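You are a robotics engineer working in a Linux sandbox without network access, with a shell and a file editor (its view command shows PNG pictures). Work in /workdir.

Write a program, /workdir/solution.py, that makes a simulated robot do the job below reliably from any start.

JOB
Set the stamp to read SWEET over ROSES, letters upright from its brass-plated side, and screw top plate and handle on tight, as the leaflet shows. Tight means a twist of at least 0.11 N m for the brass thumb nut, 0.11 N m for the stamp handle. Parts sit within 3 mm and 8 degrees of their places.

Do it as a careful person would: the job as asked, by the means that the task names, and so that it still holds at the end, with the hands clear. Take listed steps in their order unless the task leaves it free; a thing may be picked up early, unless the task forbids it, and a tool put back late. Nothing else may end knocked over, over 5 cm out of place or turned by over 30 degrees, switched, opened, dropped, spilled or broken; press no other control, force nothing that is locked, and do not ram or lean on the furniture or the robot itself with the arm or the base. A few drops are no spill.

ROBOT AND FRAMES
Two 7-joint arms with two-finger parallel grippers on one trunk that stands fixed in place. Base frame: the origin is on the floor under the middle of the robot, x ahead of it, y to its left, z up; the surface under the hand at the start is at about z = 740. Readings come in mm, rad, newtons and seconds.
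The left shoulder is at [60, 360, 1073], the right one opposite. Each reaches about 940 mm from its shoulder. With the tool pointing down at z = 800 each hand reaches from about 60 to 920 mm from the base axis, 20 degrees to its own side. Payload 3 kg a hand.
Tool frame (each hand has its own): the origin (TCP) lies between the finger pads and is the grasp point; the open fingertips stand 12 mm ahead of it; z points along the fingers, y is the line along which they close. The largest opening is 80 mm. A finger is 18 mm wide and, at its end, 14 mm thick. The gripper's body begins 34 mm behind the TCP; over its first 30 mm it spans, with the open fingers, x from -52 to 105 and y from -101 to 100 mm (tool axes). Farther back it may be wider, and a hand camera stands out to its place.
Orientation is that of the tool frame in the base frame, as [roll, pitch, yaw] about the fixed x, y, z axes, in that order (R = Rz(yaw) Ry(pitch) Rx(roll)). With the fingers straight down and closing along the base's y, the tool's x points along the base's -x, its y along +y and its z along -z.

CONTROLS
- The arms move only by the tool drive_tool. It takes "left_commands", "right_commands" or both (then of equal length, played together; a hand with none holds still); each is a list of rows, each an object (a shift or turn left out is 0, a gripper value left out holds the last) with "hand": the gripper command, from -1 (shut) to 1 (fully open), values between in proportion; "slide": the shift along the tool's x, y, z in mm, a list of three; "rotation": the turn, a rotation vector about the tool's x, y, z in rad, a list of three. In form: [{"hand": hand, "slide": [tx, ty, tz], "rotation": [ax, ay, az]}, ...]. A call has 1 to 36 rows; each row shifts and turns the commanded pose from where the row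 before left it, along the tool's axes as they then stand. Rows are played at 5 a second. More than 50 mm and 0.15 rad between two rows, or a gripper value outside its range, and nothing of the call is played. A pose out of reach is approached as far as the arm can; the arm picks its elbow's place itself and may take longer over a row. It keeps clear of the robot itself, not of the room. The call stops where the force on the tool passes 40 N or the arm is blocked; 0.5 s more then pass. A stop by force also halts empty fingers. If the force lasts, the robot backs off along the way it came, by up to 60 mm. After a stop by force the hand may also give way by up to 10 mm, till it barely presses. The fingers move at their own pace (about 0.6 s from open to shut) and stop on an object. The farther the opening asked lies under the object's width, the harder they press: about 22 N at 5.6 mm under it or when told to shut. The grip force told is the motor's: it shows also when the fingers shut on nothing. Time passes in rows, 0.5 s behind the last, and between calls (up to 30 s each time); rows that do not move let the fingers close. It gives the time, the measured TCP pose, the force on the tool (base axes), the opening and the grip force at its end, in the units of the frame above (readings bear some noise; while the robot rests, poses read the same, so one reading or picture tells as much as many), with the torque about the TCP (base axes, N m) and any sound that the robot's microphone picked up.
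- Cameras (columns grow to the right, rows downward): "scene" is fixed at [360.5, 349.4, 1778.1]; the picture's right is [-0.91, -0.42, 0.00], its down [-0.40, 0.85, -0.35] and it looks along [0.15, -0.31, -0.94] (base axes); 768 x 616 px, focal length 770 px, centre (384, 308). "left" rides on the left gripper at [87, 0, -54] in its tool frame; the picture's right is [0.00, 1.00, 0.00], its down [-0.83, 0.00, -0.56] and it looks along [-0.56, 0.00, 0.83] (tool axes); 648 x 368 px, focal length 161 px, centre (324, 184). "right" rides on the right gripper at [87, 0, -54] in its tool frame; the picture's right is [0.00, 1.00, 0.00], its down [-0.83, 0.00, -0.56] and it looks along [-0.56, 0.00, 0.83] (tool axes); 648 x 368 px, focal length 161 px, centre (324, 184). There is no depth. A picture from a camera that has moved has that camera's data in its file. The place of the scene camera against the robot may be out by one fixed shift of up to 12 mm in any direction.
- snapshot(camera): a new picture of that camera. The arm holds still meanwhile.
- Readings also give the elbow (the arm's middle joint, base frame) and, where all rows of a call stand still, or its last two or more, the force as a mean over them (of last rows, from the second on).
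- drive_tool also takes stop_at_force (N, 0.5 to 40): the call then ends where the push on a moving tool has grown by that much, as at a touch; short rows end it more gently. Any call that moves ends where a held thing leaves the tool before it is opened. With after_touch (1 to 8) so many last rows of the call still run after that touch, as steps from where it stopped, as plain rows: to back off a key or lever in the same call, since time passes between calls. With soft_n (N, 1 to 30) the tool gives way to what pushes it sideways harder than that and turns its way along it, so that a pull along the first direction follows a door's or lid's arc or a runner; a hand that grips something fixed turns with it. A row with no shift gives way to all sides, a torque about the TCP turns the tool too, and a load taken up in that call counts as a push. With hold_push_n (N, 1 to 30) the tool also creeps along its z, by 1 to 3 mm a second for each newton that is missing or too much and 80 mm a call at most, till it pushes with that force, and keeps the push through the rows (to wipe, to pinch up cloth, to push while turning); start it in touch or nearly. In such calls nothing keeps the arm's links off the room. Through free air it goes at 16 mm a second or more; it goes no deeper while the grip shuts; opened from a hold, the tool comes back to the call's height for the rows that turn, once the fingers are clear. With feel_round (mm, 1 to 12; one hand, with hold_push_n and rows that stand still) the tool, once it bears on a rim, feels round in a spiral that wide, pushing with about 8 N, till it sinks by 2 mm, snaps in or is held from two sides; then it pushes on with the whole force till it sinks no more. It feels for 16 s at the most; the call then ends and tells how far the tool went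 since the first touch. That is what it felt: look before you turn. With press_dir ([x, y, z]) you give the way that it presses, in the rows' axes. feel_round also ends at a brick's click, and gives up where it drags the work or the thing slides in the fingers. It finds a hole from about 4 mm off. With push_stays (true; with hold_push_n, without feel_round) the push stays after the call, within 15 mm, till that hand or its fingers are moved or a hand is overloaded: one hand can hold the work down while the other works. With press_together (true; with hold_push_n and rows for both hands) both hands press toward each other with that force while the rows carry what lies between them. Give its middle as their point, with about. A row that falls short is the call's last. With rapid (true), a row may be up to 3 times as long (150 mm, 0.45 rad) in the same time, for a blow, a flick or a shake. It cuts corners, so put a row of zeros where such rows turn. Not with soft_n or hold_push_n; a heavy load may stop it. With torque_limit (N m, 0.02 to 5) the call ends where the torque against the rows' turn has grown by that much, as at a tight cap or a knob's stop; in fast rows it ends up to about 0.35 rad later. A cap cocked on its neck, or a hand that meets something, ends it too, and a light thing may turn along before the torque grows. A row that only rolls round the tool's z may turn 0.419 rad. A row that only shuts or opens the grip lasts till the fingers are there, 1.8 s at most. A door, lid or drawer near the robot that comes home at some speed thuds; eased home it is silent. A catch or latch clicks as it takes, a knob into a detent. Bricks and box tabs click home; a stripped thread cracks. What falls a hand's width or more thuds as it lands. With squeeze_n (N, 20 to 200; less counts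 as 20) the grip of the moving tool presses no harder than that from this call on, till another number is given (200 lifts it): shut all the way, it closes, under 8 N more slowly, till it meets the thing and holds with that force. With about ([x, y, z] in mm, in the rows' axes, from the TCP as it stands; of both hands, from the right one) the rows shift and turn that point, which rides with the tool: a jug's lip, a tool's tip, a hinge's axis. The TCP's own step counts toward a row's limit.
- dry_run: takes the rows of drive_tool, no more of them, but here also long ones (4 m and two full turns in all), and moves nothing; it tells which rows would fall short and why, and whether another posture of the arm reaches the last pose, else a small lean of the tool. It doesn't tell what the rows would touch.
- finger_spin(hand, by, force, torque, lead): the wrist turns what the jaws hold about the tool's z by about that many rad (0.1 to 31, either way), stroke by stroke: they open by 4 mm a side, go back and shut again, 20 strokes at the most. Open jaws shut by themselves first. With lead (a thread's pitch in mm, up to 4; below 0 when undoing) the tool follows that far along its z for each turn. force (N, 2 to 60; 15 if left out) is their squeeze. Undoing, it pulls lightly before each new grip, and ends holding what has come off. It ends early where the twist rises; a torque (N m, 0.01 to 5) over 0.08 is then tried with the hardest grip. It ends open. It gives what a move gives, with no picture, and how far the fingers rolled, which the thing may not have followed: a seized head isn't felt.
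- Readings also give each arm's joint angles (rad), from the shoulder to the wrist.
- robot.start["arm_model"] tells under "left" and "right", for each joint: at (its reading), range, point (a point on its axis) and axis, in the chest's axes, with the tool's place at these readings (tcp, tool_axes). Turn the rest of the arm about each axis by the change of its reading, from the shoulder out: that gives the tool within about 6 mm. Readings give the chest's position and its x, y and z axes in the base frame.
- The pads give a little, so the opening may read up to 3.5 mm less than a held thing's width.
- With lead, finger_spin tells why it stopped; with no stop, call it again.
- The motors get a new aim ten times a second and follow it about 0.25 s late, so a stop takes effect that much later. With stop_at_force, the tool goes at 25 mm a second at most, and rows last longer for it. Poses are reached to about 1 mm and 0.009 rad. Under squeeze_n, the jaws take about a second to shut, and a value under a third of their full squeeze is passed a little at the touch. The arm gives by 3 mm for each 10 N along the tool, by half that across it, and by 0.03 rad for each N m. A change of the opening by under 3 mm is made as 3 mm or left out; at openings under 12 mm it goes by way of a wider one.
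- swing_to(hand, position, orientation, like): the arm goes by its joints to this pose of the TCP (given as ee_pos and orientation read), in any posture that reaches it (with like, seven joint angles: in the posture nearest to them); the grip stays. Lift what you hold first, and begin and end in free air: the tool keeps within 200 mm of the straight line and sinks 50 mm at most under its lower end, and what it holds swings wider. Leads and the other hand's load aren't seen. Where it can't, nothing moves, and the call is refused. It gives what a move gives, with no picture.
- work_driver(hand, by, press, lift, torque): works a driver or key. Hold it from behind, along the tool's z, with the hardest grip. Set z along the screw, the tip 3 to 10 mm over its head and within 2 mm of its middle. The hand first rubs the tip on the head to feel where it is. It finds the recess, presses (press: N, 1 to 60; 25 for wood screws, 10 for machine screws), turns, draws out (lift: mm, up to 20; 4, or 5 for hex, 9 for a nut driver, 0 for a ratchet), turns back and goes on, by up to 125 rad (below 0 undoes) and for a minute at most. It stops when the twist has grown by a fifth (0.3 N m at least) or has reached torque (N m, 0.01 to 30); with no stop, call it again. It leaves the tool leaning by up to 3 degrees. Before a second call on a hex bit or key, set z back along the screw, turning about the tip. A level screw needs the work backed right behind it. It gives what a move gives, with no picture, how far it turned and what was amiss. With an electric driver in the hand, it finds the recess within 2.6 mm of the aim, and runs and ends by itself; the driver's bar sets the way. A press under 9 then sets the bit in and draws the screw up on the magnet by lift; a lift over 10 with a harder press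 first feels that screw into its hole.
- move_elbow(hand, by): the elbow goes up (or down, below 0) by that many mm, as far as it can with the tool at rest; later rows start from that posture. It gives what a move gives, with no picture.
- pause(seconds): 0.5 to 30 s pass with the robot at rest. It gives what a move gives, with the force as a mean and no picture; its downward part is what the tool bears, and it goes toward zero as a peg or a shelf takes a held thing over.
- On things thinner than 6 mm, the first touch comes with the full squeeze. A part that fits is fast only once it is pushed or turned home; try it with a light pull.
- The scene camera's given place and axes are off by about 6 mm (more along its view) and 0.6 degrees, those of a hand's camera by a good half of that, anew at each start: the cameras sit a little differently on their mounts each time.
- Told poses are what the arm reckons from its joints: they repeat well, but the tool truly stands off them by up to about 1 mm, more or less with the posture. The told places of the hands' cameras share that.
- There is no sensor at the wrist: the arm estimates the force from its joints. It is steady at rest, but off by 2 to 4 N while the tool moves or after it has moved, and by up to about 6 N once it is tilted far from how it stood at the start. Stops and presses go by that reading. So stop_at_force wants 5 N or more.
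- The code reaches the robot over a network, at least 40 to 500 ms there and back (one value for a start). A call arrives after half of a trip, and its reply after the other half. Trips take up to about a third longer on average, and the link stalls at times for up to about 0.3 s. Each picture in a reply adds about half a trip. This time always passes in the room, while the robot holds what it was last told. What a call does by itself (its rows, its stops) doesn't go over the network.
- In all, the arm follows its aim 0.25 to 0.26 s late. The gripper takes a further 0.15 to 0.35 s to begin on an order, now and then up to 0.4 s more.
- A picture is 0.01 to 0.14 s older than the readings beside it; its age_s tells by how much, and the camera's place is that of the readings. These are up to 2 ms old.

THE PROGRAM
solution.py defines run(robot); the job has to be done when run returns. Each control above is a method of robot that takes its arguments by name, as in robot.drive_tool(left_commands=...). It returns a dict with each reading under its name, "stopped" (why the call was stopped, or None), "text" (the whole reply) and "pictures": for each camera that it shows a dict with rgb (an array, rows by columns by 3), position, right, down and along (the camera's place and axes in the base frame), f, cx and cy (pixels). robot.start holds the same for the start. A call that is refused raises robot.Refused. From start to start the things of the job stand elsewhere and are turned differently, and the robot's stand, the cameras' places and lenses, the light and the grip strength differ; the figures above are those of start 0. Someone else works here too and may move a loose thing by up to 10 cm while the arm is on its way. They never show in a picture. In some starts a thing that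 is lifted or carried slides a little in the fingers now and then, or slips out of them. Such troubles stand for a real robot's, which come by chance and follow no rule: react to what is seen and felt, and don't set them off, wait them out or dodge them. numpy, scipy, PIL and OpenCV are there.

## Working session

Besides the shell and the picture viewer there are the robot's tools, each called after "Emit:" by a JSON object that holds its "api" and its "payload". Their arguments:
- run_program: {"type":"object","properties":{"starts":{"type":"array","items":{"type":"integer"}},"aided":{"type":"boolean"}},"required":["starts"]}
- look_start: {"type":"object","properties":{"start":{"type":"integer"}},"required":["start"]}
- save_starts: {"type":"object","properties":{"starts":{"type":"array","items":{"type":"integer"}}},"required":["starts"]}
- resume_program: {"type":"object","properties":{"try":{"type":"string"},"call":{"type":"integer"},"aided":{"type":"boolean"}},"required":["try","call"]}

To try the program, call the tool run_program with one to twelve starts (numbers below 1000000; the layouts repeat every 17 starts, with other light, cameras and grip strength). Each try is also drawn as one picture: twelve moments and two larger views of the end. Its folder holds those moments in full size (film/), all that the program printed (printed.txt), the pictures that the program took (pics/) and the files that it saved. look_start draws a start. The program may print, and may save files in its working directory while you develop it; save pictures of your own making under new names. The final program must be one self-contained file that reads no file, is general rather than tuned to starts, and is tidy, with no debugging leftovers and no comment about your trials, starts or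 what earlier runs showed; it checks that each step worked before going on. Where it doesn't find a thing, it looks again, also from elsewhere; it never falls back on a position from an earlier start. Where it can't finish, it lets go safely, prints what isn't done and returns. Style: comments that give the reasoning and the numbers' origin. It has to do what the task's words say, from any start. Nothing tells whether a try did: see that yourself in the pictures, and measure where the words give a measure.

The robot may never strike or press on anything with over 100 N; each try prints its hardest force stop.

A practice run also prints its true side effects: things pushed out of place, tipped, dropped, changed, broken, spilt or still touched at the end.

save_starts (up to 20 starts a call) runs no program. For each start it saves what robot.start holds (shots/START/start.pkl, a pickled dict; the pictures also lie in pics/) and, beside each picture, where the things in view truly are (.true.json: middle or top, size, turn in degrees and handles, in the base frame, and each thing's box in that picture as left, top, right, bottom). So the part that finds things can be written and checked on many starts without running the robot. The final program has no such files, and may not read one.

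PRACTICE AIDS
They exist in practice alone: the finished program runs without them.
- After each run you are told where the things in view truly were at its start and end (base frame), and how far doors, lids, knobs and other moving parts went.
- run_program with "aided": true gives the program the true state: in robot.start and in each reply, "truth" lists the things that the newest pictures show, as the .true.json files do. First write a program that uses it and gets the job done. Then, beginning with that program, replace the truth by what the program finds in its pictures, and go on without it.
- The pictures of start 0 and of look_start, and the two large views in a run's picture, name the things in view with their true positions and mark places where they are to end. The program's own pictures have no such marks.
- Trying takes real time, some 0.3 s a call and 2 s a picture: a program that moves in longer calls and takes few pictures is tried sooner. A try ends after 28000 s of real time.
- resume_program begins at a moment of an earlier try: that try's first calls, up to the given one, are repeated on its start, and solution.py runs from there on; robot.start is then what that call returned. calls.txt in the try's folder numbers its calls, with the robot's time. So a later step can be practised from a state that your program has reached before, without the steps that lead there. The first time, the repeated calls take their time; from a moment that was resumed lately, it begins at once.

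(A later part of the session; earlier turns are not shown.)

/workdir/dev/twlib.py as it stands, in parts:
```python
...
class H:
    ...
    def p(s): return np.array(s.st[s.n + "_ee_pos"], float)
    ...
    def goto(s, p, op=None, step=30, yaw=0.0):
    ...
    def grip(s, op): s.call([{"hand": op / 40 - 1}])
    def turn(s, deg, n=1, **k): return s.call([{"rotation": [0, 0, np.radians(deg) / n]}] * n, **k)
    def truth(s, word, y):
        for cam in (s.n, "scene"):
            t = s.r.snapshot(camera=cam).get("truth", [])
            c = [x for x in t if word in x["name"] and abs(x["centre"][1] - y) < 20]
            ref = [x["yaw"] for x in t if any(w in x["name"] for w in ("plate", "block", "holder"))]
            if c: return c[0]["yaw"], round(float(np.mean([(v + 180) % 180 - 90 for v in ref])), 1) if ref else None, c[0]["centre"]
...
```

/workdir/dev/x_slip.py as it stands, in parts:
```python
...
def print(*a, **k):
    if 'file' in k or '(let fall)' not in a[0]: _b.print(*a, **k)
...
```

View /workdir/viz/a.png

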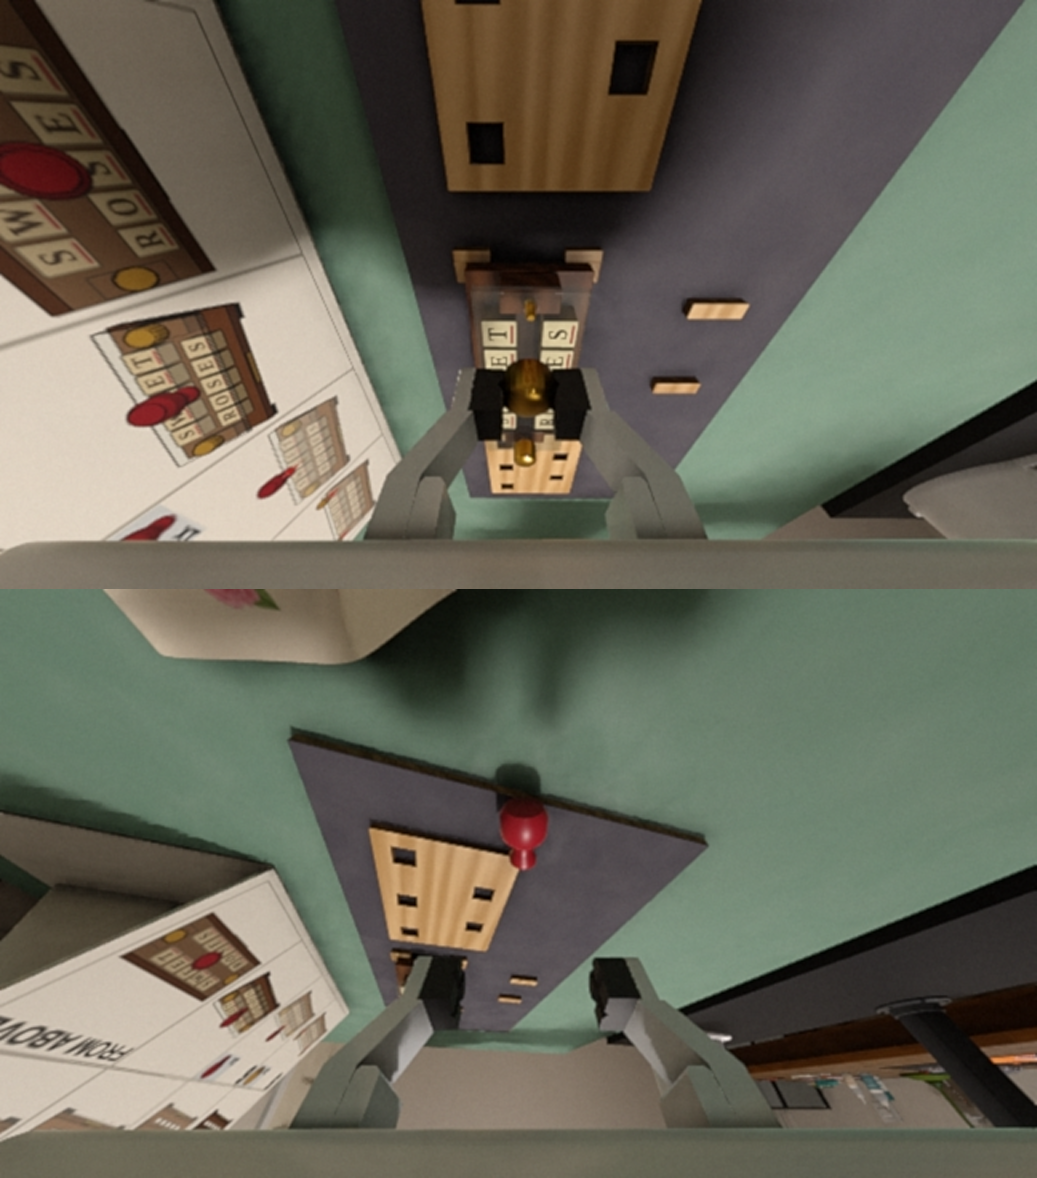

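```bash
cd /workdir; cat dev/twlib.py; ls dev/x_tw*; for f in $(ls -t dev/x_tw*.py | head -3); do echo "## $f"; cat $f; done; cat dev/build.sh; ls runs | tail -30
```

```text
import numpy as np, pickle
from scipy.spatial.transform import Rotation as R
class H:
    def __init__(s, robot, name, st):
        s.r, s.n, s.st = robot, name, st
    def call(s, rows, **k):
        out = s.r.drive_tool(**{s.n + "_commands": rows}, **k); s.st.update(out); return out
    @property
    def p(s): return np.array(s.st[s.n + "_ee_pos"], float)
    @property
    def rot(s): return R.from_euler("xyz", s.st[s.n + "_orientation"]).as_matrix()
    @property
    def yaw(s): return np.degrees(s.st[s.n + "_orientation"][2]) % 360 - 180
    @property
    def T(s): return s.st[s.n + "_wrist_torque"][2]
    def goto(s, p, op=None, step=30, yaw=0.0):
        goal = R.from_euler("z", yaw, degrees=True).as_matrix() @ np.diag([-1., 1, -1])
        p0, r0 = s.p, s.rot
        rv = R.from_matrix(r0.T @ goal).as_rotvec()
        n = int(max(np.linalg.norm(np.array(p) - p0) / step, np.linalg.norm(rv) / 0.14)) + 1
        rows, r = [], r0
        for k in range(n):
            rows.append({"slide": (r.T @ (np.array(p) - p0) / n).tolist(), "rotation": (rv / n).tolist()})
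            r = r @ R.from_rotvec(rv / n).as_matrix()
        if op is not None: rows[0]["hand"] = op / 40 - 1
        s.call(rows)
    def grip(s, op): s.call([{"hand": op / 40 - 1}])
    def turn(s, deg, n=1, **k): return s.call([{"rotation": [0, 0, np.radians(deg) / n]}] * n, **k)
    def truth(s, word, y):
        for cam in (s.n, "scene"):
            t = s.r.snapshot(camera=cam).get("truth", [])
            c = [x for x in t if word in x["name"] and abs(x["centre"][1] - y) < 20]
            ref = [x["yaw"] for x in t if any(w in x["name"] for w in ("plate", "block", "holder"))]
            if c: return c[0]["yaw"], round(float(np.mean([(v + 180) % 180 - 90 for v in ref])), 1) if ref else None, c[0]["centre"]
    def spin(s, **k):
        t0 = s.st["clock"]; out = s.r.finger_spin(hand=s.n, **k); s.st.update(out)
        return (out["stopped"] or "-")[-16:], out["fingers rolled"], out["strokes"], round(out["clock"] - t0)
dev/x_twA.py
dev/x_twB.py
dev/x_twC.py
dev/x_twD.py
dev/x_twist.py
dev/x_twist2.py
## dev/x_twD.py
def run(robot):
    st = dict(robot.start); a = H(robot, "left", st); P = np.array([771.7, 205.0, 804.7]); data = []
    a.goto((a.p[0], a.p[1], 900), 34); a.goto(P + (0, 0, 80)); a.goto(P + (0, 0, 80)); a.goto(P, step=8)
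    def ang():
        y, ref, _ = a.truth("nut", 205); return round(y - (ref or 0), 1)
    A = ang(); print("start", A)
    for cycle in range(18):
        a.goto(P, 34, yaw=-50); a.grip(0); a.turn(-55, 22)
        now = ang() - A
        if now < 46: a.turn(now - 47, 12)
        a.grip(34); a.goto(P, yaw=10); a.grip(0)
        t = ang() - A; y0 = a.yaw; rows = []
        for k in range(int((t + 14) / 2)):
            a.turn(2); rows.append((t + a.yaw - y0, a.T, st["left_width"]))
        e = ang() - A; data.append((t, e, rows))
        print(cycle, round(t, 1), round(e, 1), end=" | ")
        a.grip(34)
    pickle.dump(data, open("tw.pkl", "wb"))
    for k in range(5):
        a.goto(P, 34, yaw=10 + 7 * k); a.grip(0); a.turn(46, 23); a.grip(34); print("again", round(ang() - A, 1), end=" | ")
## dev/x_twC.py
def run(robot):
    st = dict(robot.start); a = H(robot, "right", st); P = np.array([672.0, 90.0, 823.5]); data = []
    a.goto((a.p[0], a.p[1], 900), 44); a.goto(P + (0, 0, 80)); a.goto(P + (0, 0, 80)); a.goto(P, step=8)
    def ang():
        y, ref, _ = a.truth("handle", 90); return round(y - (ref or 0), 1)
    print("start", ang())
    for cycle in range(12):
        a.goto(P, 44, yaw=-20); a.grip(0); a.turn(-35, 12)
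        now = ang()
        if now < 146: a.turn(now - 148, 6)
        a.grip(44); a.goto(P, yaw=10 + 3 * cycle); a.grip(0)
        t = ang(); y0 = a.yaw; rows = []; mid = []
        for k in range(int((t - 100) / 1.5)):
            o = a.turn(1.5); rows.append((t + a.yaw - y0, a.T, st["right_width"]))
            if cycle < 3 and k % 3 == 2: mid.append((round(rows[-1][0]), ang()))
            if "crack" in o["text"]: print(o["text"])
        e = ang(); data.append((t, e, rows))
        print(cycle, t, e, st["right_gripper_force"], st["right_width"], mid)
        a.grip(44)
    pickle.dump(data, open("tw.pkl", "wb"))
    for cycle in range(6):
        a.goto(P, 44, yaw=-20); a.grip(0); a.turn(-55 - 7 * cycle, 14); a.grip(44); a.goto(P, yaw=0)
        out = [ang()]
        for k in (dict(by=6.28, torque=0.22), dict(by=6.28, torque=0.22)):
            r = a.spin(lead=0.1, **k); a.grip(44); a.goto(P, yaw=0); out += [r[0][-3:], r[1], r[3], "=>", ang(), "|"]
        print(*out)
## dev/x_twB.py
def run(robot):
    st = dict(robot.start); P = np.array([671.5, 23.2, 804.7])
    for name, side in (("right", -1), ("left", 1)):
        a = H(robot, name, st)
        a.goto((a.p[0], a.p[1], 890), 34); a.goto(P + (0, 0, 80)); a.goto(P + (0, 0, 80)); a.goto(P, step=8)
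        def nut():
            y, ref, _ = a.truth("nut", 23); return round(y - (ref or 0), 1)
        for cycle in range(5):
            a.goto(P, 34, yaw=-20); a.grip(0); a.turn(-55 - 7 * cycle, 14); a.grip(34); a.goto(P, yaw=0)
            out = [name, nut()]
            for k in (dict(by=6.28, torque=0.165), dict(by=6.28, torque=0.165), dict(by=3, torque=0.35)):
                r = a.spin(lead=0.1, **k); a.grip(34); a.goto(P, yaw=0); out += [r[0][-3:], r[1], r[3], "=>", nut(), "|"]
            for k in range(2):
                a.goto(P, 34, yaw=10 + 13 * k); a.grip(0); w = st[name + "_width"]; a.turn(36, 18); a.grip(34); out += ["hand", w, nut()]
            print(*out)
        a.goto(P + (0, 0, 100)); a.goto((570, side * 550, 940))
#!/bin/bash
# build.sh [extra files...]  -> solution.py
cd /workdir; cat src/*.py "$@" > solution.py; python3 -m py_compile solution.py && wc -l solution.py
043_start3008
043_start3009
043_start3010
043_start3011
044_start3010
045_start3010
046_start3010
047_start3010
048_start3010
049_start3012
049_start3013
049_start3014
049_start3015
049_start3016
049_start3017
049_start3018
049_start3019
050_start3015
051_start3020
051_start3021
051_start3022
051_start3023
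051_start3024
051_start3025
051_start3026
051_start3027
051_start3028
051_start3029
051_start3030
051_start3031
```

```bash
cd /workdir; cat > dev/x_end.py <<'EOF'
def run(robot):
    st = dict(robot.start); a = H(robot, "right", st)
    a.goto((a.p[0], a.p[1], 940), 60); a.goto((640, 20, 940)); a.goto((640, 20, 940))
    T = robot.snapshot(camera="right")["truth"]
    h = [t for t in T if "handle" in t["name"]][0]["centre"]
    a.goto((h[0] - 30, h[1], 900)); T = robot.snapshot(camera="right")["truth"]
    print([(t["name"][-5:], t["centre"], t["yaw"]) for t in T if t["name"][-3:] in ("nut", "dle")])
    for t in [t for t in T if t["name"][-3:] in ("nut", "dle")]:
        nut = "nut" in t["name"]; word, op, y = ("nut", 34, t["centre"][1]) if nut else ("handle", 44, t["centre"][1])
        P = np.array([*t["centre"][:2], 804.7 if nut else 823.5])
        a.goto(P + (0, 0, 80), op); a.goto(P + (0, 0, 80)); a.goto(P, step=8)
        def ang():
            v, ref, _ = a.truth(word, y); return v - (ref or 0)
        A = ang(); out = []
        for k in range(4):
            a.goto(P, op, yaw=10 + 5 * k); a.grip(0); a.turn(-1); a.turn(1); T0 = a.T; tw = []
            for j in range(10): a.turn(2); tw.append(a.T - T0)
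            a.grip(op); out.append((round(float(np.mean(tw[-5:])), 3), round((ang() - A + 180) % 360 - 180, 1)))
        print(word, round(y), "grip", st["right_gripper_force"], "(twist, true advance deg):", out)
        a.goto(P, op, yaw=0); a.goto(P + (0, 0, 80))
EOF
cat dev/twlib.py dev/x_end.py > solution.py; python3 -m py_compile solution.py
```

```text
(no output)
```

Emit:
{"api": "resume_program", "payload": {"try": "051_start3022", "call": 628, "aided": true}}

```text
start 3022: the program ran to its end; ended at 1640 s after 216 calls; force stops 0; side effects: none; picture: runs/052_start3022/film.png
truly, at the start (base frame, mm): letter block middle [736.0, -122.0, 765.0], turned -70.0 degrees; letter block middle [587.0, 331.0, 765.0], turned 142.0 degrees; letter block middle [549.0, -64.0, 765.0], turned -89.0 degrees; letter block middle [598.0, -44.0, 765.0], turned -163.0 degrees; letter block middle [475.0, 212.0, 756.0], turned -55.0 degrees; letter block middle [514.0, -91.0, 765.0], turned -11.0 degrees; letter block middle [811.0, -158.0, 756.0], turned 33.0 degrees; letter block middle [564.0, 383.0, 765.0], turned 162.0 degrees; letter block middle [493.0, -129.0, 765.0], turned 130.0 degrees; letter block middle [687.0, 460.0, 756.0], turned -136.0 degrees; clear top plate middle [547.0, 90.0, 764.0], turned -90.0 degrees; brass thumb nut middle [516.0, 201.0, 756.0], turned 170.0 degrees; brass thumb nut middle [558.0, -30.0, 756.0], turned 165.0 degrees; stamp handle middle [619.0, -195.0, 763.0], turned 15.0 degrees; stamp holder middle [672.0, 90.0, 773.0], turned -90.0 degrees; stamp project board middle [617.0, 90.0, 748.0], turned -90.0 degrees
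truly, at the end (base frame, mm): letter block middle [656.0, 45.0, 767.0], turned -91.0 degrees; letter block middle [689.0, 111.0, 767.0], turned -90.0 degrees; letter block middle [656.0, 67.0, 767.0], turned -91.0 degrees; letter block middle [689.0, 89.0, 767.0], turned -90.0 degrees; letter block middle [689.0, 45.0, 767.0], turned -91.0 degrees; letter block middle [656.0, 134.0, 767.0], turned -90.0 degrees; letter block middle [656.0, 111.0, 767.0], turned -91.0 degrees; letter block middle [656.0, 89.0, 767.0], turned -90.0 degrees; letter block middle [689.0, 67.0, 767.0], turned -91.0 degrees; letter block middle [690.0, 133.0, 767.0], turned -90.0 degrees; clear top plate middle [673.0, 89.0, 790.0], turned -91.0 degrees; brass thumb nut middle [672.0, 23.0, 796.0], turned 140.0 degrees; brass thumb nut middle [673.0, 157.0, 796.0], turned 164.0 degrees; stamp handle middle [673.0, 89.0, 810.0], turned 45.0 degrees; stamp holder middle [672.0, 90.0, 773.0], turned -91.0 degrees; stamp project board middle [617.0, 90.0, 748.0], turned -90.0 degrees
[('b nut', [673.0, 23.0, 796.0], 146.0), ('b nut', [672.0, 157.0, 796.0], 170.0), ('andle', [672.0, 89.0, 810.0], 46.0)]
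nut 23 grip 0.0 (twist, true advance deg): [(0.02, -0.3), (-0.032, -2.0), (-0.12, -3.2), (-0.054, -4.7)]
nut 157 grip 0.0 (twist, true advance deg): [(-0.0, -2.1), (0.194, -4.2), (0.132, -5.2), (-0.13, -5.1)]
handle 89 grip 0.0 (twist, true advance deg): [(0.274, -0.1), (0.328, -0.2), (0.118, -0.2), (0.04, -0.4)]
```

```bash
cd /workdir; cp dev/solution_v32.py solution.py
```

```text
(no output)
```

```bash
cd /workdir; cmp solution.py dev/solution_v32.py && echo same; grep -n -i "trial\|earlier\|practice\|debug\|TODO\|\bruns\b\|\bstarts\b\|aided\|truth\|sleep\|open(" solution.py; grep -n "print(" solution.py; sed -n 1,53p solution.py
```

```text
same
159:    def crossing(self, starts, ends, grow=0.0):
162:        start = carry(back, starts)
664:    starts, ends = outline[facing.ravel()], outline[np.roll(facing, 1, 1).ravel()]
665:    for start, end, way in zip(starts.tolist(), ends.tolist(), doubled(unit(1.0 * ends - starts))):
2269:                    print(f"Putting the part back: {mishap}.")
2284:                print(f"At {STEPS[len(self.done)].name}: {trouble}.")
2295:            print(f"Clearing the hands: {trouble}.")
2297:        print(f"Not done: {left}." if left else "The stamp is set and screwed tight.")
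"""Set the title stamp to SWEET over ROSES and screw its plate and handle on.

Plan
  1. Find the project board and calibrate both hand cameras on its racks.
  2. Survey the table for the loose parts.
  3. Follow the leaflet: far row, near row, top plate, thumb nuts, handle.

Each part is looked at again right before it is gripped, measured in the fingers and
checked in its place. A part that lies on its side is first stood up, and one that
cannot go to its place in one grip is first set down nearer. After any mishap the part
is searched for anew and the step is repeated.

Units are mm, rad, N and N m. A pose is a 4 x 4 matrix.
"""
from dataclasses import dataclass
from functools import lru_cache
from itertools import chain, islice, product
from operator import itemgetter

import cv2
import numpy as np
from scipy import ndimage
from scipy.spatial import ConvexHull, QhullError
from scipy.spatial.transform import Rotation

# --------------------------------------------------------------------------------------
# Dimensions, measured in calibrated hand-camera pictures. The kit's frame lies on the
# table under the holder's middle; x points away from the brass plate, y to the left.
# --------------------------------------------------------------------------------------
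TABLE_Z = 740.0                     # from the task; each arm makes it exact by a touch
BOARD_TOP, RACK_TOP, REST_TOP = 9.0, 16.0, 17.0
DECK_TOP = 27.0                     # the holder's face with the pockets
POST_TOP = 43.0                     # its two posts, level with the seated letters
STUD_TOP, STUD_Y, STUD_RADIUS = 56.0, 67.0, 2.5
POCKET, POCKET_PITCH, ROW_X = 16.0, 22.0, 17.0
RACK_HOLE = 16.5
RACK_HOLES = [(x, side * 187.0 + y) for side in (1, -1)
              for x, y in ((20, -52), (20, 0), (20, 52), (-40, -26), (-40, 26))]
REST_X, REST_Y = -125.0, 40.0       # the two rests that carry the plate

HEAD, STEM, RUBBER = 19.0, 15.0, 13.0           # widths of a letter block's three steps
BLOCK_HEIGHT, HEAD_FOOT, STEM_FOOT = 32.0, 16.0, 3.0
PLATE_WIDTH, PLATE_LENGTH, PLATE_THICK = 58.0, 152.0, 6.0

WORDS = ("SWEET", "ROSES")          # far row, near row


class Mishap(Exception):
    """A step went wrong in a way that a fresh attempt may mend."""


# A fit breaks down on a picture that shows too little; fresh pictures mend that as well.
TROUBLES = (Mishap, ValueError, IndexError, QhullError, cv2.error)
```

Emit:
{"api": "run_program", "payload": {"starts": [4032,4033,4034,4035,4036,4037,4038,4039,4040,4041,4042,4043]}}

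```text
start 4032: the program ran to its end; ended at 2304 s after 916 calls; force stops 0; side effects: none; picture: runs/053_start4032/film.png
truly, at the start (base frame, mm): letter block middle [870.0, -163.0, 756.0], turned 180.0 degrees; letter block middle [702.0, 308.0, 765.0], turned -87.0 degrees; letter block middle [705.0, -240.0, 765.0], turned 117.0 degrees; letter block middle [551.0, 265.0, 765.0], turned 69.0 degrees; letter block middle [496.0, 220.0, 765.0], turned 149.0 degrees; letter block middle [520.0, -76.0, 765.0], turned -54.0 degrees; letter block middle [659.0, -231.0, 765.0], turned 46.0 degrees; letter block middle [772.0, 365.0, 749.0], turned 55.0 degrees; letter block middle [570.0, -190.0, 765.0], turned -94.0 degrees; letter block middle [409.0, -56.0, 756.0], turned -105.0 degrees; clear top plate middle [547.0, 40.0, 764.0], turned -90.0 degrees; brass thumb nut middle [745.0, 155.0, 756.0], turned -129.0 degrees; brass thumb nut middle [527.0, 320.0, 756.0], turned 119.0 degrees; stamp handle middle [493.0, -168.0, 763.0], turned 53.0 degrees; stamp project board middle [617.0, 40.0, 748.0], turned -90.0 degrees; stamp holder middle [672.0, 40.0, 773.0], turned -90.0 degrees
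truly, at the end (base frame, mm): letter block middle [653.0, -4.0, 767.0], turned -91.0 degrees; letter block middle [687.0, 61.0, 767.0], turned -91.0 degrees; letter block middle [687.0, 17.0, 767.0], turned -91.0 degrees; letter block middle [653.0, 18.0, 767.0], turned -91.0 degrees; letter block middle [687.0, -5.0, 767.0], turned -91.0 degrees; letter block middle [654.0, 84.0, 767.0], turned -91.0 degrees; letter block middle [654.0, 62.0, 767.0], turned -91.0 degrees; letter block middle [654.0, 40.0, 767.0], turned -91.0 degrees; letter block middle [687.0, 39.0, 767.0], turned -91.0 degrees; letter block middle [688.0, 83.0, 767.0], turned -91.0 degrees; clear top plate middle [670.0, 39.0, 790.0], turned -91.0 degrees; brass thumb nut middle [671.0, 106.0, 796.0], turned 161.0 degrees; brass thumb nut middle [670.0, -28.0, 796.0], turned 77.0 degrees; stamp handle middle [670.0, 39.0, 810.0], turned 44.0 degrees; floral cloth middle [744.0, -475.0, 766.0], its own corners [[787.0, -520.0, 740.0], [697.0, -614.0, 759.0], [612.0, -395.0, 740.0], [759.0, -293.0, 740.0]], 29% lying open; blue t-shirt middle [488.0, -919.0, 742.0], its own corners (two of the hem, then the upper outer ends) [[233.0, -791.0, 742.0], [285.0, -1120.0, 742.0], [641.0, -1150.0, 743.0], [562.0, -652.0, 743.0]], the middle of its top edge [688.0, -887.0, 742.0], 100% lying open
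At letter 5 of SWEET: the block slipped out of the fingers.
At letter 2 of ROSES: the block slipped out of the fingers.
At letter 5 of ROSES: the block is not where it was.
At letter 5 of ROSES: the block slipped out of the fingers.
The stamp is set and screwed tight.

start 4033: the program ran to its end; ended at 1470 s after 625 calls; force stops 0; side effects: none; picture: runs/053_start4033/film.png
truly, at the start (base frame, mm): letter block middle [516.0, -241.0, 765.0], turned 89.0 degrees; letter block middle [834.0, 208.0, 756.0], turned -112.0 degrees; letter block middle [684.0, -346.0, 765.0], turned 79.0 degrees; letter block middle [577.0, 149.0, 765.0], turned -42.0 degrees; letter block middle [538.0, 204.0, 765.0], turned 108.0 degrees; letter block middle [396.0, -240.0, 756.0], turned -62.0 degrees; letter block middle [720.0, -170.0, 765.0], turned -143.0 degrees; letter block middle [494.0, 120.0, 765.0], turned -96.0 degrees; letter block middle [499.0, -169.0, 765.0], turned -76.0 degrees; letter block middle [584.0, 50.0, 765.0], turned 0.0 degrees; clear top plate middle [547.0, -60.0, 764.0], turned -90.0 degrees; brass thumb nut middle [771.0, 295.0, 747.0], turned 13.0 degrees; brass thumb nut middle [734.0, 85.0, 756.0], turned 24.0 degrees; stamp handle middle [736.0, -338.0, 763.0], turned -78.0 degrees; stamp project board middle [617.0, -60.0, 748.0], turned -90.0 degrees; stamp holder middle [672.0, -60.0, 773.0], turned -90.0 degrees
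truly, at the end (base frame, mm): letter block middle [654.0, -104.0, 767.0], turned -90.0 degrees; letter block middle [688.0, -38.0, 767.0], turned -90.0 degrees; letter block middle [654.0, -82.0, 767.0], turned -90.0 degrees; letter block middle [688.0, -60.0, 767.0], turned -90.0 degrees; letter block middle [688.0, -104.0, 767.0], turned -90.0 degrees; letter block middle [654.0, -16.0, 767.0], turned -90.0 degrees; letter block middle [654.0, -38.0, 767.0], turned -91.0 degrees; letter block middle [688.0, -16.0, 767.0], turned -90.0 degrees; letter block middle [688.0, -82.0, 767.0], turned -90.0 degrees; letter block middle [654.0, -60.0, 767.0], turned -90.0 degrees; clear top plate middle [672.0, -61.0, 790.0], turned -90.0 degrees; brass thumb nut middle [671.0, 7.0, 796.0], turned -32.0 degrees; brass thumb nut middle [672.0, -127.0, 796.0], turned -83.0 degrees; stamp handle middle [672.0, -61.0, 810.0], turned -104.0 degrees; floral cloth middle [744.0, -575.0, 766.0], its own corners [[788.0, -619.0, 740.0], [697.0, -713.0, 758.0], [613.0, -495.0, 740.0], [759.0, -393.0, 740.0]], 29% lying open
At letter 4 of SWEET: the block is not where it was.
The stamp is set and screwed tight.

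start 4034: the program ran to its end; ended at 1496 s after 657 calls; force stops 0; side effects: none; picture: runs/053_start4034/film.png
truly, at the start (base frame, mm): letter block middle [418.0, -122.0, 756.0], turned -66.0 degrees; letter block middle [623.0, 94.0, 765.0], turned 129.0 degrees; letter block middle [469.0, -246.0, 749.0], turned 30.0 degrees; letter block middle [579.0, 202.0, 765.0], turned -144.0 degrees; letter block middle [877.0, 241.0, 756.0], turned 53.0 degrees; letter block middle [730.0, 137.0, 765.0], turned -137.0 degrees; letter block middle [845.0, -283.0, 756.0], turned 148.0 degrees; letter block middle [711.0, 334.0, 756.0], turned 22.0 degrees; letter block middle [540.0, -276.0, 765.0], turned -53.0 degrees; letter block middle [721.0, -165.0, 765.0], turned 84.0 degrees; clear top plate middle [547.0, -10.0, 764.0], turned -90.0 degrees; brass thumb nut middle [780.0, 236.0, 747.0], turned -31.0 degrees; brass thumb nut middle [518.0, 164.0, 756.0], turned -22.0 degrees; stamp handle middle [541.0, -227.0, 763.0], turned 14.0 degrees; stamp project board middle [617.0, -10.0, 748.0], turned -90.0 degrees; stamp holder middle [672.0, -10.0, 773.0], turned -90.0 degrees
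truly, at the end (base frame, mm): letter block middle [690.0, 34.0, 767.0], turned -90.0 degrees; letter block middle [690.0, 12.0, 767.0], turned -90.0 degrees; letter block middle [656.0, -32.0, 767.0], turned -90.0 degrees; letter block middle [690.0, -9.0, 767.0], turned -90.0 degrees; letter block middle [690.0, -53.0, 767.0], turned -90.0 degrees; letter block middle [657.0, 35.0, 767.0], turned -90.0 degrees; letter block middle [656.0, 12.0, 767.0], turned -90.0 degrees; letter block middle [656.0, -10.0, 767.0], turned -90.0 degrees; letter block middle [690.0, -31.0, 767.0], turned -90.0 degrees; letter block middle [656.0, -53.0, 767.0], turned -90.0 degrees; clear top plate middle [672.0, -9.0, 790.0], turned -90.0 degrees; brass thumb nut middle [673.0, 57.0, 796.0], turned -110.0 degrees; brass thumb nut middle [673.0, -77.0, 796.0], turned -73.0 degrees; stamp handle middle [672.0, -9.0, 810.0], turned -136.0 degrees; floral cloth middle [744.0, -525.0, 766.0], its own corners [[787.0, -570.0, 740.0], [697.0, -664.0, 758.0], [612.0, -445.0, 740.0], [759.0, -343.0, 740.0]], 29% lying open
At the left thumb nut: the thumb nut is not where it was.
The stamp is set and screwed tight.

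start 4035: the program ran to its end; ended at 1476 s after 598 calls; force stops 0; side effects: none; picture: runs/053_start4035/film.png
truly, at the start (base frame, mm): letter block middle [591.0, -89.0, 765.0], turned 97.0 degrees; letter block middle [682.0, 375.0, 765.0], turned -45.0 degrees; letter block middle [839.0, 56.0, 765.0], turned 4.0 degrees; letter block middle [723.0, 411.0, 765.0], turned -119.0 degrees; letter block middle [730.0, 503.0, 756.0], turned -87.0 degrees; letter block middle [836.0, -11.0, 765.0], turned 4.0 degrees; letter block middle [544.0, 38.0, 756.0], turned -28.0 degrees; letter block middle [662.0, 243.0, 765.0], turned 63.0 degrees; letter block middle [840.0, -130.0, 765.0], turned -151.0 degrees; letter block middle [546.0, 301.0, 749.0], turned -170.0 degrees; clear top plate middle [647.0, 140.0, 764.0], turned -90.0 degrees; brass thumb nut middle [621.0, 421.0, 756.0], turned 126.0 degrees; brass thumb nut middle [684.0, 316.0, 756.0], turned 149.0 degrees; stamp handle middle [665.0, 24.0, 763.0], turned 93.0 degrees
truly, at the end (base frame, mm): letter block middle [789.0, 183.0, 767.0], turned -90.0 degrees; letter block middle [789.0, 161.0, 767.0], turned -90.0 degrees; letter block middle [789.0, 117.0, 767.0], turned -90.0 degrees; letter block middle [788.0, 139.0, 767.0], turned -90.0 degrees; letter block middle [789.0, 95.0, 767.0], turned -90.0 degrees; letter block middle [755.0, 183.0, 767.0], turned -90.0 degrees; letter block middle [755.0, 161.0, 767.0], turned -90.0 degrees; letter block middle [755.0, 139.0, 767.0], turned -90.0 degrees; letter block middle [755.0, 117.0, 767.0], turned -90.0 degrees; letter block middle [755.0, 95.0, 767.0], turned -90.0 degrees; clear top plate middle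 [771.0, 138.0, 790.0], turned -90.0 degrees; brass thumb nut middle [772.0, 72.0, 796.0], turned 77.0 degrees; brass thumb nut middle [771.0, 206.0, 796.0], turned 73.0 degrees; stamp handle middle [771.0, 138.0, 810.0], turned -44.0 degrees; blue t-shirt middle [588.0, -819.0, 742.0], its own corners (two of the hem, then the upper outer ends) [[333.0, -691.0, 742.0], [385.0, -1020.0, 742.0], [741.0, -1050.0, 743.0], [662.0, -552.0, 743.0]], the middle of its top edge [788.0, -787.0, 742.0], 100% lying open; floral cloth middle [844.0, -375.0, 766.0], its own corners [[887.0, -420.0, 740.0], [797.0, -514.0, 758.0], [712.0, -295.0, 740.0], [859.0, -193.0, 740.0]], 29% lying open
The stamp is set and screwed tight.

start 4036: the program ran to its end; ended at 1302 s after 518 calls; force stops 0; side effects: none; picture: runs/053_start4036/film.png
truly, at the start (base frame, mm): letter block middle [785.0, -294.0, 765.0], turned 148.0 degrees; letter block middle [790.0, 283.0, 765.0], turned -169.0 degrees; letter block middle [562.0, -148.0, 765.0], turned 131.0 degrees; letter block middle [544.0, 49.0, 765.0], turned -173.0 degrees; letter block middle [598.0, 272.0, 765.0], turned 81.0 degrees; letter block middle [778.0, -208.0, 765.0], turned -115.0 degrees; letter block middle [486.0, -125.0, 756.0], turned -26.0 degrees; letter block middle [789.0, -106.0, 765.0], turned -31.0 degrees; letter block middle [707.0, -305.0, 765.0], turned -17.0 degrees; letter block middle [640.0, 225.0, 765.0], turned 68.0 degrees; clear top plate middle [597.0, -10.0, 764.0], turned -90.0 degrees; brass thumb nut middle [579.0, 214.0, 756.0], turned -122.0 degrees; brass thumb nut middle [687.0, 318.0, 747.0], turned 84.0 degrees; stamp handle middle [504.0, -231.0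, 753.0], turned -125.0 degrees; stamp project board middle [667.0, -10.0, 748.0], turned -90.0 degrees; stamp holder middle [722.0, -10.0, 773.0], turned -90.0 degrees
truly, at the end (base frame, mm): letter block middle [706.0, -10.0, 767.0], turned -90.0 degrees; letter block middle [740.0, 12.0, 767.0], turned -89.0 degrees; letter block middle [706.0, -32.0, 767.0], turned -90.0 degrees; letter block middle [740.0, -9.0, 767.0], turned -90.0 degrees; letter block middle [740.0, -53.0, 767.0], turned -90.0 degrees; letter block middle [705.0, 34.0, 767.0], turned -89.0 degrees; letter block middle [706.0, 12.0, 767.0], turned -89.0 degrees; letter block middle [706.0, -54.0, 767.0], turned -90.0 degrees; letter block middle [740.0, -32.0, 767.0], turned -90.0 degrees; letter block middle [739.0, 34.0, 767.0], turned -89.0 degrees; clear top plate middle [724.0, -9.0, 790.0], turned -90.0 degrees; brass thumb nut middle [723.0, -77.0, 796.0], turned -168.0 degrees; brass thumb nut middle [722.0, 57.0, 796.0], turned 92.0 degrees; stamp handle middle [724.0, -9.0, 810.0], turned -105.0 degrees; floral cloth middle [794.0, -525.0, 766.0], its own corners [[837.0, -570.0, 740.0], [747.0, -664.0, 758.0], [662.0, -445.0, 740.0], [809.0, -343.0, 740.0]], 29% lying open
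The stamp is set and screwed tight.

start 4037: the program ran to its end; ended at 1496 s after 549 calls; force stops 0; side effects: none; picture: runs/053_start4037/film.png
truly, at the start (base frame, mm): letter block middle [548.0, -262.0, 765.0], turned -39.0 degrees; letter block middle [585.0, 107.0, 765.0], turned 149.0 degrees; letter block middle [783.0, -300.0, 765.0], turned 150.0 degrees; letter block middle [647.0, 354.0, 756.0], turned -162.0 degrees; letter block middle [556.0, 258.0, 765.0], turned -168.0 degrees; letter block middle [817.0, -197.0, 756.0], turned 28.0 degrees; letter block middle [779.0, -125.0, 765.0], turned -108.0 degrees; letter block middle [602.0, 204.0, 765.0], turned 171.0 degrees; letter block middle [698.0, -296.0, 765.0], turned 107.0 degrees; letter block middle [593.0, 241.0, 765.0], turned 124.0 degrees; clear top plate middle [597.0, -10.0, 764.0], turned -90.0 degrees; brass thumb nut middle [787.0, 165.0, 756.0], turned 114.0 degrees; brass thumb nut middle [539.0, -128.0, 756.0], turned 57.0 degrees; stamp handle middle [496.0, 117.0, 753.0], turned -171.0 degrees; stamp holder middle [722.0, -10.0, 773.0], turned -90.0 degrees; stamp project board middle [667.0, -10.0, 748.0], turned -90.0 degrees
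truly, at the end (base frame, mm): letter block middle [704.0, -11.0, 767.0], turned -90.0 degrees; letter block middle [738.0, 10.0, 767.0], turned -91.0 degrees; letter block middle [737.0, -11.0, 767.0], turned -90.0 degrees; letter block middle [704.0, -33.0, 767.0], turned -91.0 degrees; letter block middle [737.0, -55.0, 767.0], turned -91.0 degrees; letter block middle [704.0, 33.0, 767.0], turned -91.0 degrees; letter block middle [704.0, 11.0, 767.0], turned -91.0 degrees; letter block middle [738.0, 32.0, 767.0], turned -91.0 degrees; letter block middle [737.0, -33.0, 767.0], turned -90.0 degrees; letter block middle [704.0, -55.0, 767.0], turned -91.0 degrees; clear top plate middle [721.0, -11.0, 790.0], turned -91.0 degrees; brass thumb nut middle [720.0, -78.0, 796.0], turned 8.0 degrees; brass thumb nut middle [722.0, 56.0, 796.0], turned 75.0 degrees; stamp handle middle [721.0, -11.0, 810.0], turned -165.0 degrees; floral cloth middle [794.0, -525.0, 766.0], its own corners [[838.0, -569.0, 740.0], [747.0, -663.0, 758.0], [662.0, -445.0, 740.0], [809.0, -343.0, 740.0]], 29% lying open
The stamp is set and screwed tight.

start 4038: the program ran to its end; ended at 1377 s after 581 calls; force stops 0; side effects: none; picture: runs/053_start4038/film.png
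truly, at the start (base frame, mm): letter block middle [908.0, -245.0, 756.0], turned 20.0 degrees; letter block middle [609.0, 335.0, 749.0], turned 150.0 degrees; letter block middle [776.0, -301.0, 765.0], turned -32.0 degrees; letter block middle [632.0, 187.0, 765.0], turned 75.0 degrees; letter block middle [778.0, 264.0, 765.0], turned -24.0 degrees; letter block middle [502.0, -230.0, 756.0], turned 25.0 degrees; letter block middle [640.0, -128.0, 765.0], turned -116.0 degrees; letter block middle [744.0, -116.0, 765.0], turned 0.0 degrees; letter block middle [783.0, -86.0, 765.0], turned 99.0 degrees; letter block middle [694.0, 259.0, 765.0], turned -172.0 degrees; clear top plate middle [622.0, 20.0, 762.0], turned 89.0 degrees; brass thumb nut middle [635.0, 270.0, 756.0], turned -174.0 degrees; brass thumb nut middle [787.0, 102.0, 756.0], turned 47.0 degrees; stamp handle middle [579.0, -239.0, 763.0], turned -159.0 degrees; stamp holder middle [722.0, -10.0, 773.0], turned -90.0 degrees; stamp project board middle [667.0, -10.0, 748.0], turned -90.0 degrees
truly, at the end (base frame, mm): letter block middle [707.0, -54.0, 767.0], turned -89.0 degrees; letter block middle [740.0, 13.0, 767.0], turned -89.0 degrees; letter block middle [740.0, -9.0, 767.0], turned -89.0 degrees; letter block middle [706.0, -32.0, 767.0], turned -89.0 degrees; letter block middle [741.0, -53.0, 767.0], turned -89.0 degrees; letter block middle [705.0, 34.0, 767.0], turned -89.0 degrees; letter block middle [706.0, 12.0, 767.0], turned -89.0 degrees; letter block middle [706.0, -9.0, 767.0], turned -89.0 degrees; letter block middle [740.0, -31.0, 767.0], turned -89.0 degrees; letter block middle [739.0, 35.0, 767.0], turned -90.0 degrees; clear top plate middle [724.0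, -8.0, 790.0], turned 91.0 degrees; brass thumb nut middle [722.0, 58.0, 796.0], turned 166.0 degrees; brass thumb nut middle [723.0, -76.0, 796.0], turned -65.0 degrees; stamp handle middle [724.0, -8.0, 810.0], turned -75.0 degrees; floral cloth middle [794.0, -525.0, 766.0], its own corners [[838.0, -569.0, 740.0], [747.0, -663.0, 758.0], [662.0, -445.0, 740.0], [809.0, -343.0, 740.0]], 29% lying open
The stamp is set and screwed tight.

start 4039: the program ran to its end; ended at 1350 s after 538 calls; force stops 0; side effects: none; picture: runs/053_start4039/film.png
truly, at the start (base frame, mm): letter block middle [741.0, -239.0, 765.0], turned 40.0 degrees; letter block middle [653.0, 209.0, 765.0], turned -13.0 degrees; letter block middle [467.0, -203.0, 749.0], turned 34.0 degrees; letter block middle [555.0, 202.0, 765.0], turned -68.0 degrees; letter block middle [709.0, 301.0, 756.0], turned 174.0 degrees; letter block middle [459.0, -296.0, 749.0], turned 157.0 degrees; letter block middle [599.0, -151.0, 765.0], turned -1.0 degrees; letter block middle [506.0, 109.0, 765.0], turned 166.0 degrees; letter block middle [597.0, -196.0, 765.0], turned 54.0 degrees; letter block middle [619.0, 44.0, 765.0], turned -107.0 degrees; clear top plate middle [547.0, -60.0, 764.0], turned -90.0 degrees; brass thumb nut middle [609.0, 225.0, 756.0], turned -107.0 degrees; brass thumb nut middle [450.0, -135.0, 747.0], turned 99.0 degrees; stamp handle middle [408.0, 71.0, 753.0], turned -7.0 degrees; stamp project board middle [617.0, -60.0, 748.0], turned -90.0 degrees; stamp holder middle [672.0, -60.0, 773.0], turned -90.0 degrees
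truly, at the end (base frame, mm): letter block middle [656.0, -104.0, 767.0], turned -89.0 degrees; letter block middle [689.0, -38.0, 767.0], turned -89.0 degrees; letter block middle [656.0, -82.0, 767.0], turned -89.0 degrees; letter block middle [689.0, -60.0, 767.0], turned -90.0 degrees; letter block middle [690.0, -104.0, 767.0], turned -89.0 degrees; letter block middle [655.0, -16.0, 767.0], turned -90.0 degrees; letter block middle [655.0, -38.0, 767.0], turned -90.0 degrees; letter block middle [689.0, -16.0, 767.0], turned -89.0 degrees; letter block middle [690.0, -82.0, 767.0], turned -89.0 degrees; letter block middle [655.0, -60.0, 767.0], turned -90.0 degrees; clear top plate middle [672.0, -59.0, 790.0], turned -89.0 degrees; brass thumb nut middle [673.0, -127.0, 796.0], turned -155.0 degrees; brass thumb nut middle [671.0, 7.0, 796.0], turned 175.0 degrees; stamp handle middle [672.0, -59.0, 810.0], turned 106.0 degrees; floral cloth middle [744.0, -575.0, 766.0], its own corners [[787.0, -620.0, 740.0], [697.0, -714.0, 758.0], [612.0, -495.0, 740.0], [759.0, -393.0, 740.0]], 29% lying open
The stamp is set and screwed tight.

start 4040: the program ran to its end; ended at 1468 s after 599 calls; force stops 0; side effects: none; picture: runs/053_start4040/film.png
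truly, at the start (base frame, mm): letter block middle [662.0, -292.0, 765.0], turned -82.0 degrees; letter block middle [619.0, 241.0, 765.0], turned 159.0 degrees; letter block middle [564.0, -272.0, 765.0], turned -170.0 degrees; letter block middle [658.0, -90.0, 765.0], turned 62.0 degrees; letter block middle [597.0, 179.0, 765.0], turned 108.0 degrees; letter block middle [733.0, -307.0, 765.0], turned -173.0 degrees; letter block middle [774.0, 123.0, 765.0], turned -55.0 degrees; letter block middle [595.0, 99.0, 765.0], turned -74.0 degrees; letter block middle [576.0, -128.0, 765.0], turned -75.0 degrees; letter block middle [540.0, 117.0, 765.0], turned -120.0 degrees; clear top plate middle [597.0, -10.0, 764.0], turned -90.0 degrees; brass thumb nut middle [647.0, 281.0, 756.0], turned 112.0 degrees; brass thumb nut middle [583.0, 248.0, 756.0], turned 97.0 degrees; stamp handle middle [622.0, -219.0, 763.0], turned 4.0 degrees; stamp project board middle [667.0, -10.0, 748.0], turned -90.0 degrees; stamp holder middle [722.0, -10.0, 773.0], turned -90.0 degrees
truly, at the end (base frame, mm): letter block middle [705.0, -54.0, 767.0], turned -90.0 degrees; letter block middle [739.0, 13.0, 767.0], turned -90.0 degrees; letter block middle [705.0, -32.0, 767.0], turned -90.0 degrees; letter block middle [739.0, -32.0, 767.0], turned -90.0 degrees; letter block middle [739.0, -54.0, 767.0], turned -90.0 degrees; letter block middle [705.0, 35.0, 767.0], turned -91.0 degrees; letter block middle [705.0, 13.0, 767.0], turned -90.0 degrees; letter block middle [739.0, 35.0, 767.0], turned -91.0 degrees; letter block middle [739.0, -9.0, 767.0], turned -91.0 degrees; letter block middle [705.0, -9.0, 767.0], turned -91.0 degrees; clear top plate middle [723.0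, -9.0, 790.0], turned -91.0 degrees; brass thumb nut middle [723.0, 57.0, 796.0], turned 70.0 degrees; brass thumb nut middle [722.0, -77.0, 796.0], turned 44.0 degrees; stamp handle middle [723.0, -9.0, 810.0], turned 145.0 degrees; floral cloth middle [794.0, -525.0, 766.0], its own corners [[838.0, -569.0, 740.0], [747.0, -663.0, 758.0], [662.0, -445.0, 740.0], [809.0, -343.0, 740.0]], 29% lying open
At the handle: the handle is not where it was.
The stamp is set and screwed tight.

start 4041: the program ran to its end; ended at 1283 s after 548 calls; force stops 0; side effects: none; picture: runs/053_start4041/film.png
truly, at the start (base frame, mm): letter block middle [575.0, -190.0, 765.0], turned -66.0 degrees; letter block middle [740.0, 295.0, 765.0], turned -114.0 degrees; letter block middle [607.0, -17.0, 765.0], turned 10.0 degrees; letter block middle [561.0, 279.0, 765.0], turned -153.0 degrees; letter block middle [515.0, 384.0, 765.0], turned 105.0 degrees; letter block middle [585.0, -120.0, 765.0], turned -35.0 degrees; letter block middle [453.0, 13.0, 749.0], turned -101.0 degrees; letter block middle [643.0, 360.0, 765.0], turned -54.0 degrees; letter block middle [540.0, -29.0, 765.0], turned -89.0 degrees; letter block middle [698.0, 382.0, 765.0], turned -167.0 degrees; clear top plate middle [547.0, 90.0, 764.0], turned -90.0 degrees; brass thumb nut middle [465.0, 189.0, 747.0], turned -98.0 degrees; brass thumb nut middle [604.0, 422.0, 747.0], turned -76.0 degrees; stamp handle middle [535.0, -89.0, 763.0], turned 104.0 degrees; stamp project board middle [617.0, 90.0, 748.0], turned -90.0 degrees; stamp holder middle [672.0, 90.0, 773.0], turned -90.0 degrees
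truly, at the end (base frame, mm): letter block middle [656.0, 46.0, 767.0], turned -89.0 degrees; letter block middle [689.0, 113.0, 767.0], turned -89.0 degrees; letter block middle [690.0, 69.0, 767.0], turned -89.0 degrees; letter block middle [656.0, 68.0, 767.0], turned -89.0 degrees; letter block middle [690.0, 47.0, 767.0], turned -89.0 degrees; letter block middle [655.0, 134.0, 767.0], turned -89.0 degrees; letter block middle [655.0, 112.0, 767.0], turned -89.0 degrees; letter block middle [689.0, 135.0, 767.0], turned -89.0 degrees; letter block middle [690.0, 91.0, 767.0], turned -89.0 degrees; letter block middle [655.0, 90.0, 767.0], turned -89.0 degrees; clear top plate middle [672.0, 89.0, 790.0], turned -90.0 degrees; brass thumb nut middle [673.0, 23.0, 796.0], turned 138.0 degrees; brass thumb nut middle [671.0, 157.0, 796.0], turned -64.0 degrees; stamp handle middle [672.0, 89.0, 810.0], turned -135.0 degrees; floral cloth middle [744.0, -425.0, 766.0], its own corners [[788.0, -469.0, 740.0], [697.0, -563.0, 758.0], [612.0, -345.0, 740.0], [759.0, -243.0, 740.0]], 29% lying open; blue t-shirt middle [489.0, -869.0, 742.0], its own corners (two of the hem, then the upper outer ends) [[234.0, -741.0, 742.0], [286.0, -1070.0, 742.0], [641.0, -1100.0, 743.0], [562.0, -602.0, 743.0]], the middle of its top edge [689.0, -837.0, 742.0], 100% lying open
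The stamp is set and screwed tight.

start 4042: the program ran to its end; ended at 1603 s after 657 calls; force stops 0; side effects: none; picture: runs/053_start4042/film.png
truly, at the start (base frame, mm): letter block middle [736.0, -122.0, 765.0], turned -70.0 degrees; letter block middle [587.0, 331.0, 765.0], turned 142.0 degrees; letter block middle [549.0, -64.0, 765.0], turned -89.0 degrees; letter block middle [598.0, -44.0, 765.0], turned -163.0 degrees; letter block middle [475.0, 212.0, 756.0], turned -55.0 degrees; letter block middle [514.0, -91.0, 765.0], turned -11.0 degrees; letter block middle [811.0, -158.0, 756.0], turned 33.0 degrees; letter block middle [564.0, 383.0, 765.0], turned 162.0 degrees; letter block middle [493.0, -129.0, 765.0], turned 130.0 degrees; letter block middle [687.0, 460.0, 756.0], turned -136.0 degrees; clear top plate middle [547.0, 90.0, 764.0], turned -90.0 degrees; brass thumb nut middle [516.0, 201.0, 756.0], turned 170.0 degrees; brass thumb nut middle [558.0, -30.0, 756.0], turned 165.0 degrees; stamp handle middle [619.0, -195.0, 763.0], turned 15.0 degrees; stamp project board middle [617.0, 90.0, 748.0], turned -90.0 degrees; stamp holder middle [672.0, 90.0, 773.0], turned -90.0 degrees
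truly, at the end (base frame, mm): letter block middle [655.0, 45.0, 767.0], turned -90.0 degrees; letter block middle [688.0, 112.0, 767.0], turned -90.0 degrees; letter block middle [655.0, 67.0, 767.0], turned -89.0 degrees; letter block middle [688.0, 90.0, 767.0], turned -90.0 degrees; letter block middle [689.0, 46.0, 767.0], turned -89.0 degrees; letter block middle [654.0, 134.0, 767.0], turned -90.0 degrees; letter block middle [654.0, 111.0, 767.0], turned -90.0 degrees; letter block middle [655.0, 89.0, 767.0], turned -89.0 degrees; letter block middle [689.0, 68.0, 767.0], turned -89.0 degrees; letter block middle [688.0, 134.0, 767.0], turned -89.0 degrees; clear top plate middle [672.0, 90.0, 790.0], turned -89.0 degrees; brass thumb nut middle [672.0, 23.0, 796.0], turned 154.0 degrees; brass thumb nut middle [671.0, 157.0, 796.0], turned -178.0 degrees; stamp handle middle [672.0, 90.0, 810.0], turned 46.0 degrees; floral cloth middle [744.0, -425.0, 766.0], its own corners [[788.0, -469.0, 740.0], [697.0, -564.0, 759.0], [612.0, -345.0, 740.0], [759.0, -243.0, 740.0]], 29% lying open; blue t-shirt middle [489.0, -869.0, 742.0], its own corners (two of the hem, then the upper outer ends) [[234.0, -741.0, 742.0], [286.0, -1070.0, 742.0], [641.0, -1100.0, 743.0], [562.0, -602.0, 743.0]], the middle of its top edge [689.0, -837.0, 742.0], 100% lying open
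At letter 2 of ROSES: the block is not where it was.
The stamp is set and screwed tight.

start 4043: the program ran to its end; ended at 1494 s after 638 calls; force stops 0; side effects: none; picture: runs/053_start4043/film.png
truly, at the start (base frame, mm): letter block middle [790.0, -282.0, 756.0], turned 70.0 degrees; letter block middle [508.0, 156.0, 765.0], turned 152.0 degrees; letter block middle [508.0, -154.0, 765.0], turned 176.0 degrees; letter block middle [581.0, 276.0, 765.0], turned 104.0 degrees; letter block middle [491.0, 105.0, 765.0], turned 117.0 degrees; letter block middle [629.0, -306.0, 765.0], turned 122.0 degrees; letter block middle [708.0, -299.0, 765.0], turned -44.0 degrees; letter block middle [634.0, 277.0, 765.0], turned -103.0 degrees; letter block middle [398.0, -102.0, 756.0], turned 150.0 degrees; letter block middle [736.0, 125.0, 765.0], turned -16.0 degrees; clear top plate middle [547.0, -10.0, 764.0], turned -90.0 degrees; brass thumb nut middle [726.0, 219.0, 756.0], turned 64.0 degrees; brass thumb nut middle [749.0, 305.0, 747.0], turned 13.0 degrees; stamp handle middle [455.0, -176.0, 753.0], turned -130.0 degrees; stamp holder middle [672.0, -10.0, 773.0], turned -90.0 degrees; stamp project board middle [617.0, -10.0, 748.0], turned -90.0 degrees
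truly, at the end (base frame, mm): letter block middle [655.0, -54.0, 767.0], turned -89.0 degrees; letter block middle [688.0, 12.0, 767.0], turned -89.0 degrees; letter block middle [689.0, -10.0, 767.0], turned -89.0 degrees; letter block middle [655.0, -32.0, 767.0], turned -89.0 degrees; letter block middle [689.0, -54.0, 767.0], turned -89.0 degrees; letter block middle [654.0, 34.0, 767.0], turned -89.0 degrees; letter block middle [655.0, 12.0, 767.0], turned -90.0 degrees; letter block middle [655.0, -10.0, 767.0], turned -90.0 degrees; letter block middle [689.0, -32.0, 767.0], turned -89.0 degrees; letter block middle [688.0, 34.0, 767.0], turned -89.0 degrees; clear top plate middle [672.0, -9.0, 790.0], turned -89.0 degrees; brass thumb nut middle [673.0, -77.0, 796.0], turned -12.0 degrees; brass thumb nut middle [671.0, 57.0, 796.0], turned 24.0 degrees; stamp handle middle [672.0, -9.0, 810.0], turned -74.0 degrees; floral cloth middle [744.0, -525.0, 766.0], its own corners [[788.0, -569.0, 740.0], [697.0, -663.0, 758.0], [612.0, -445.0, 740.0], [759.0, -343.0, 740.0]], 29% lying open
At letter 3 of SWEET: the block is not where it was.
The stamp is set and screwed tight.
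```

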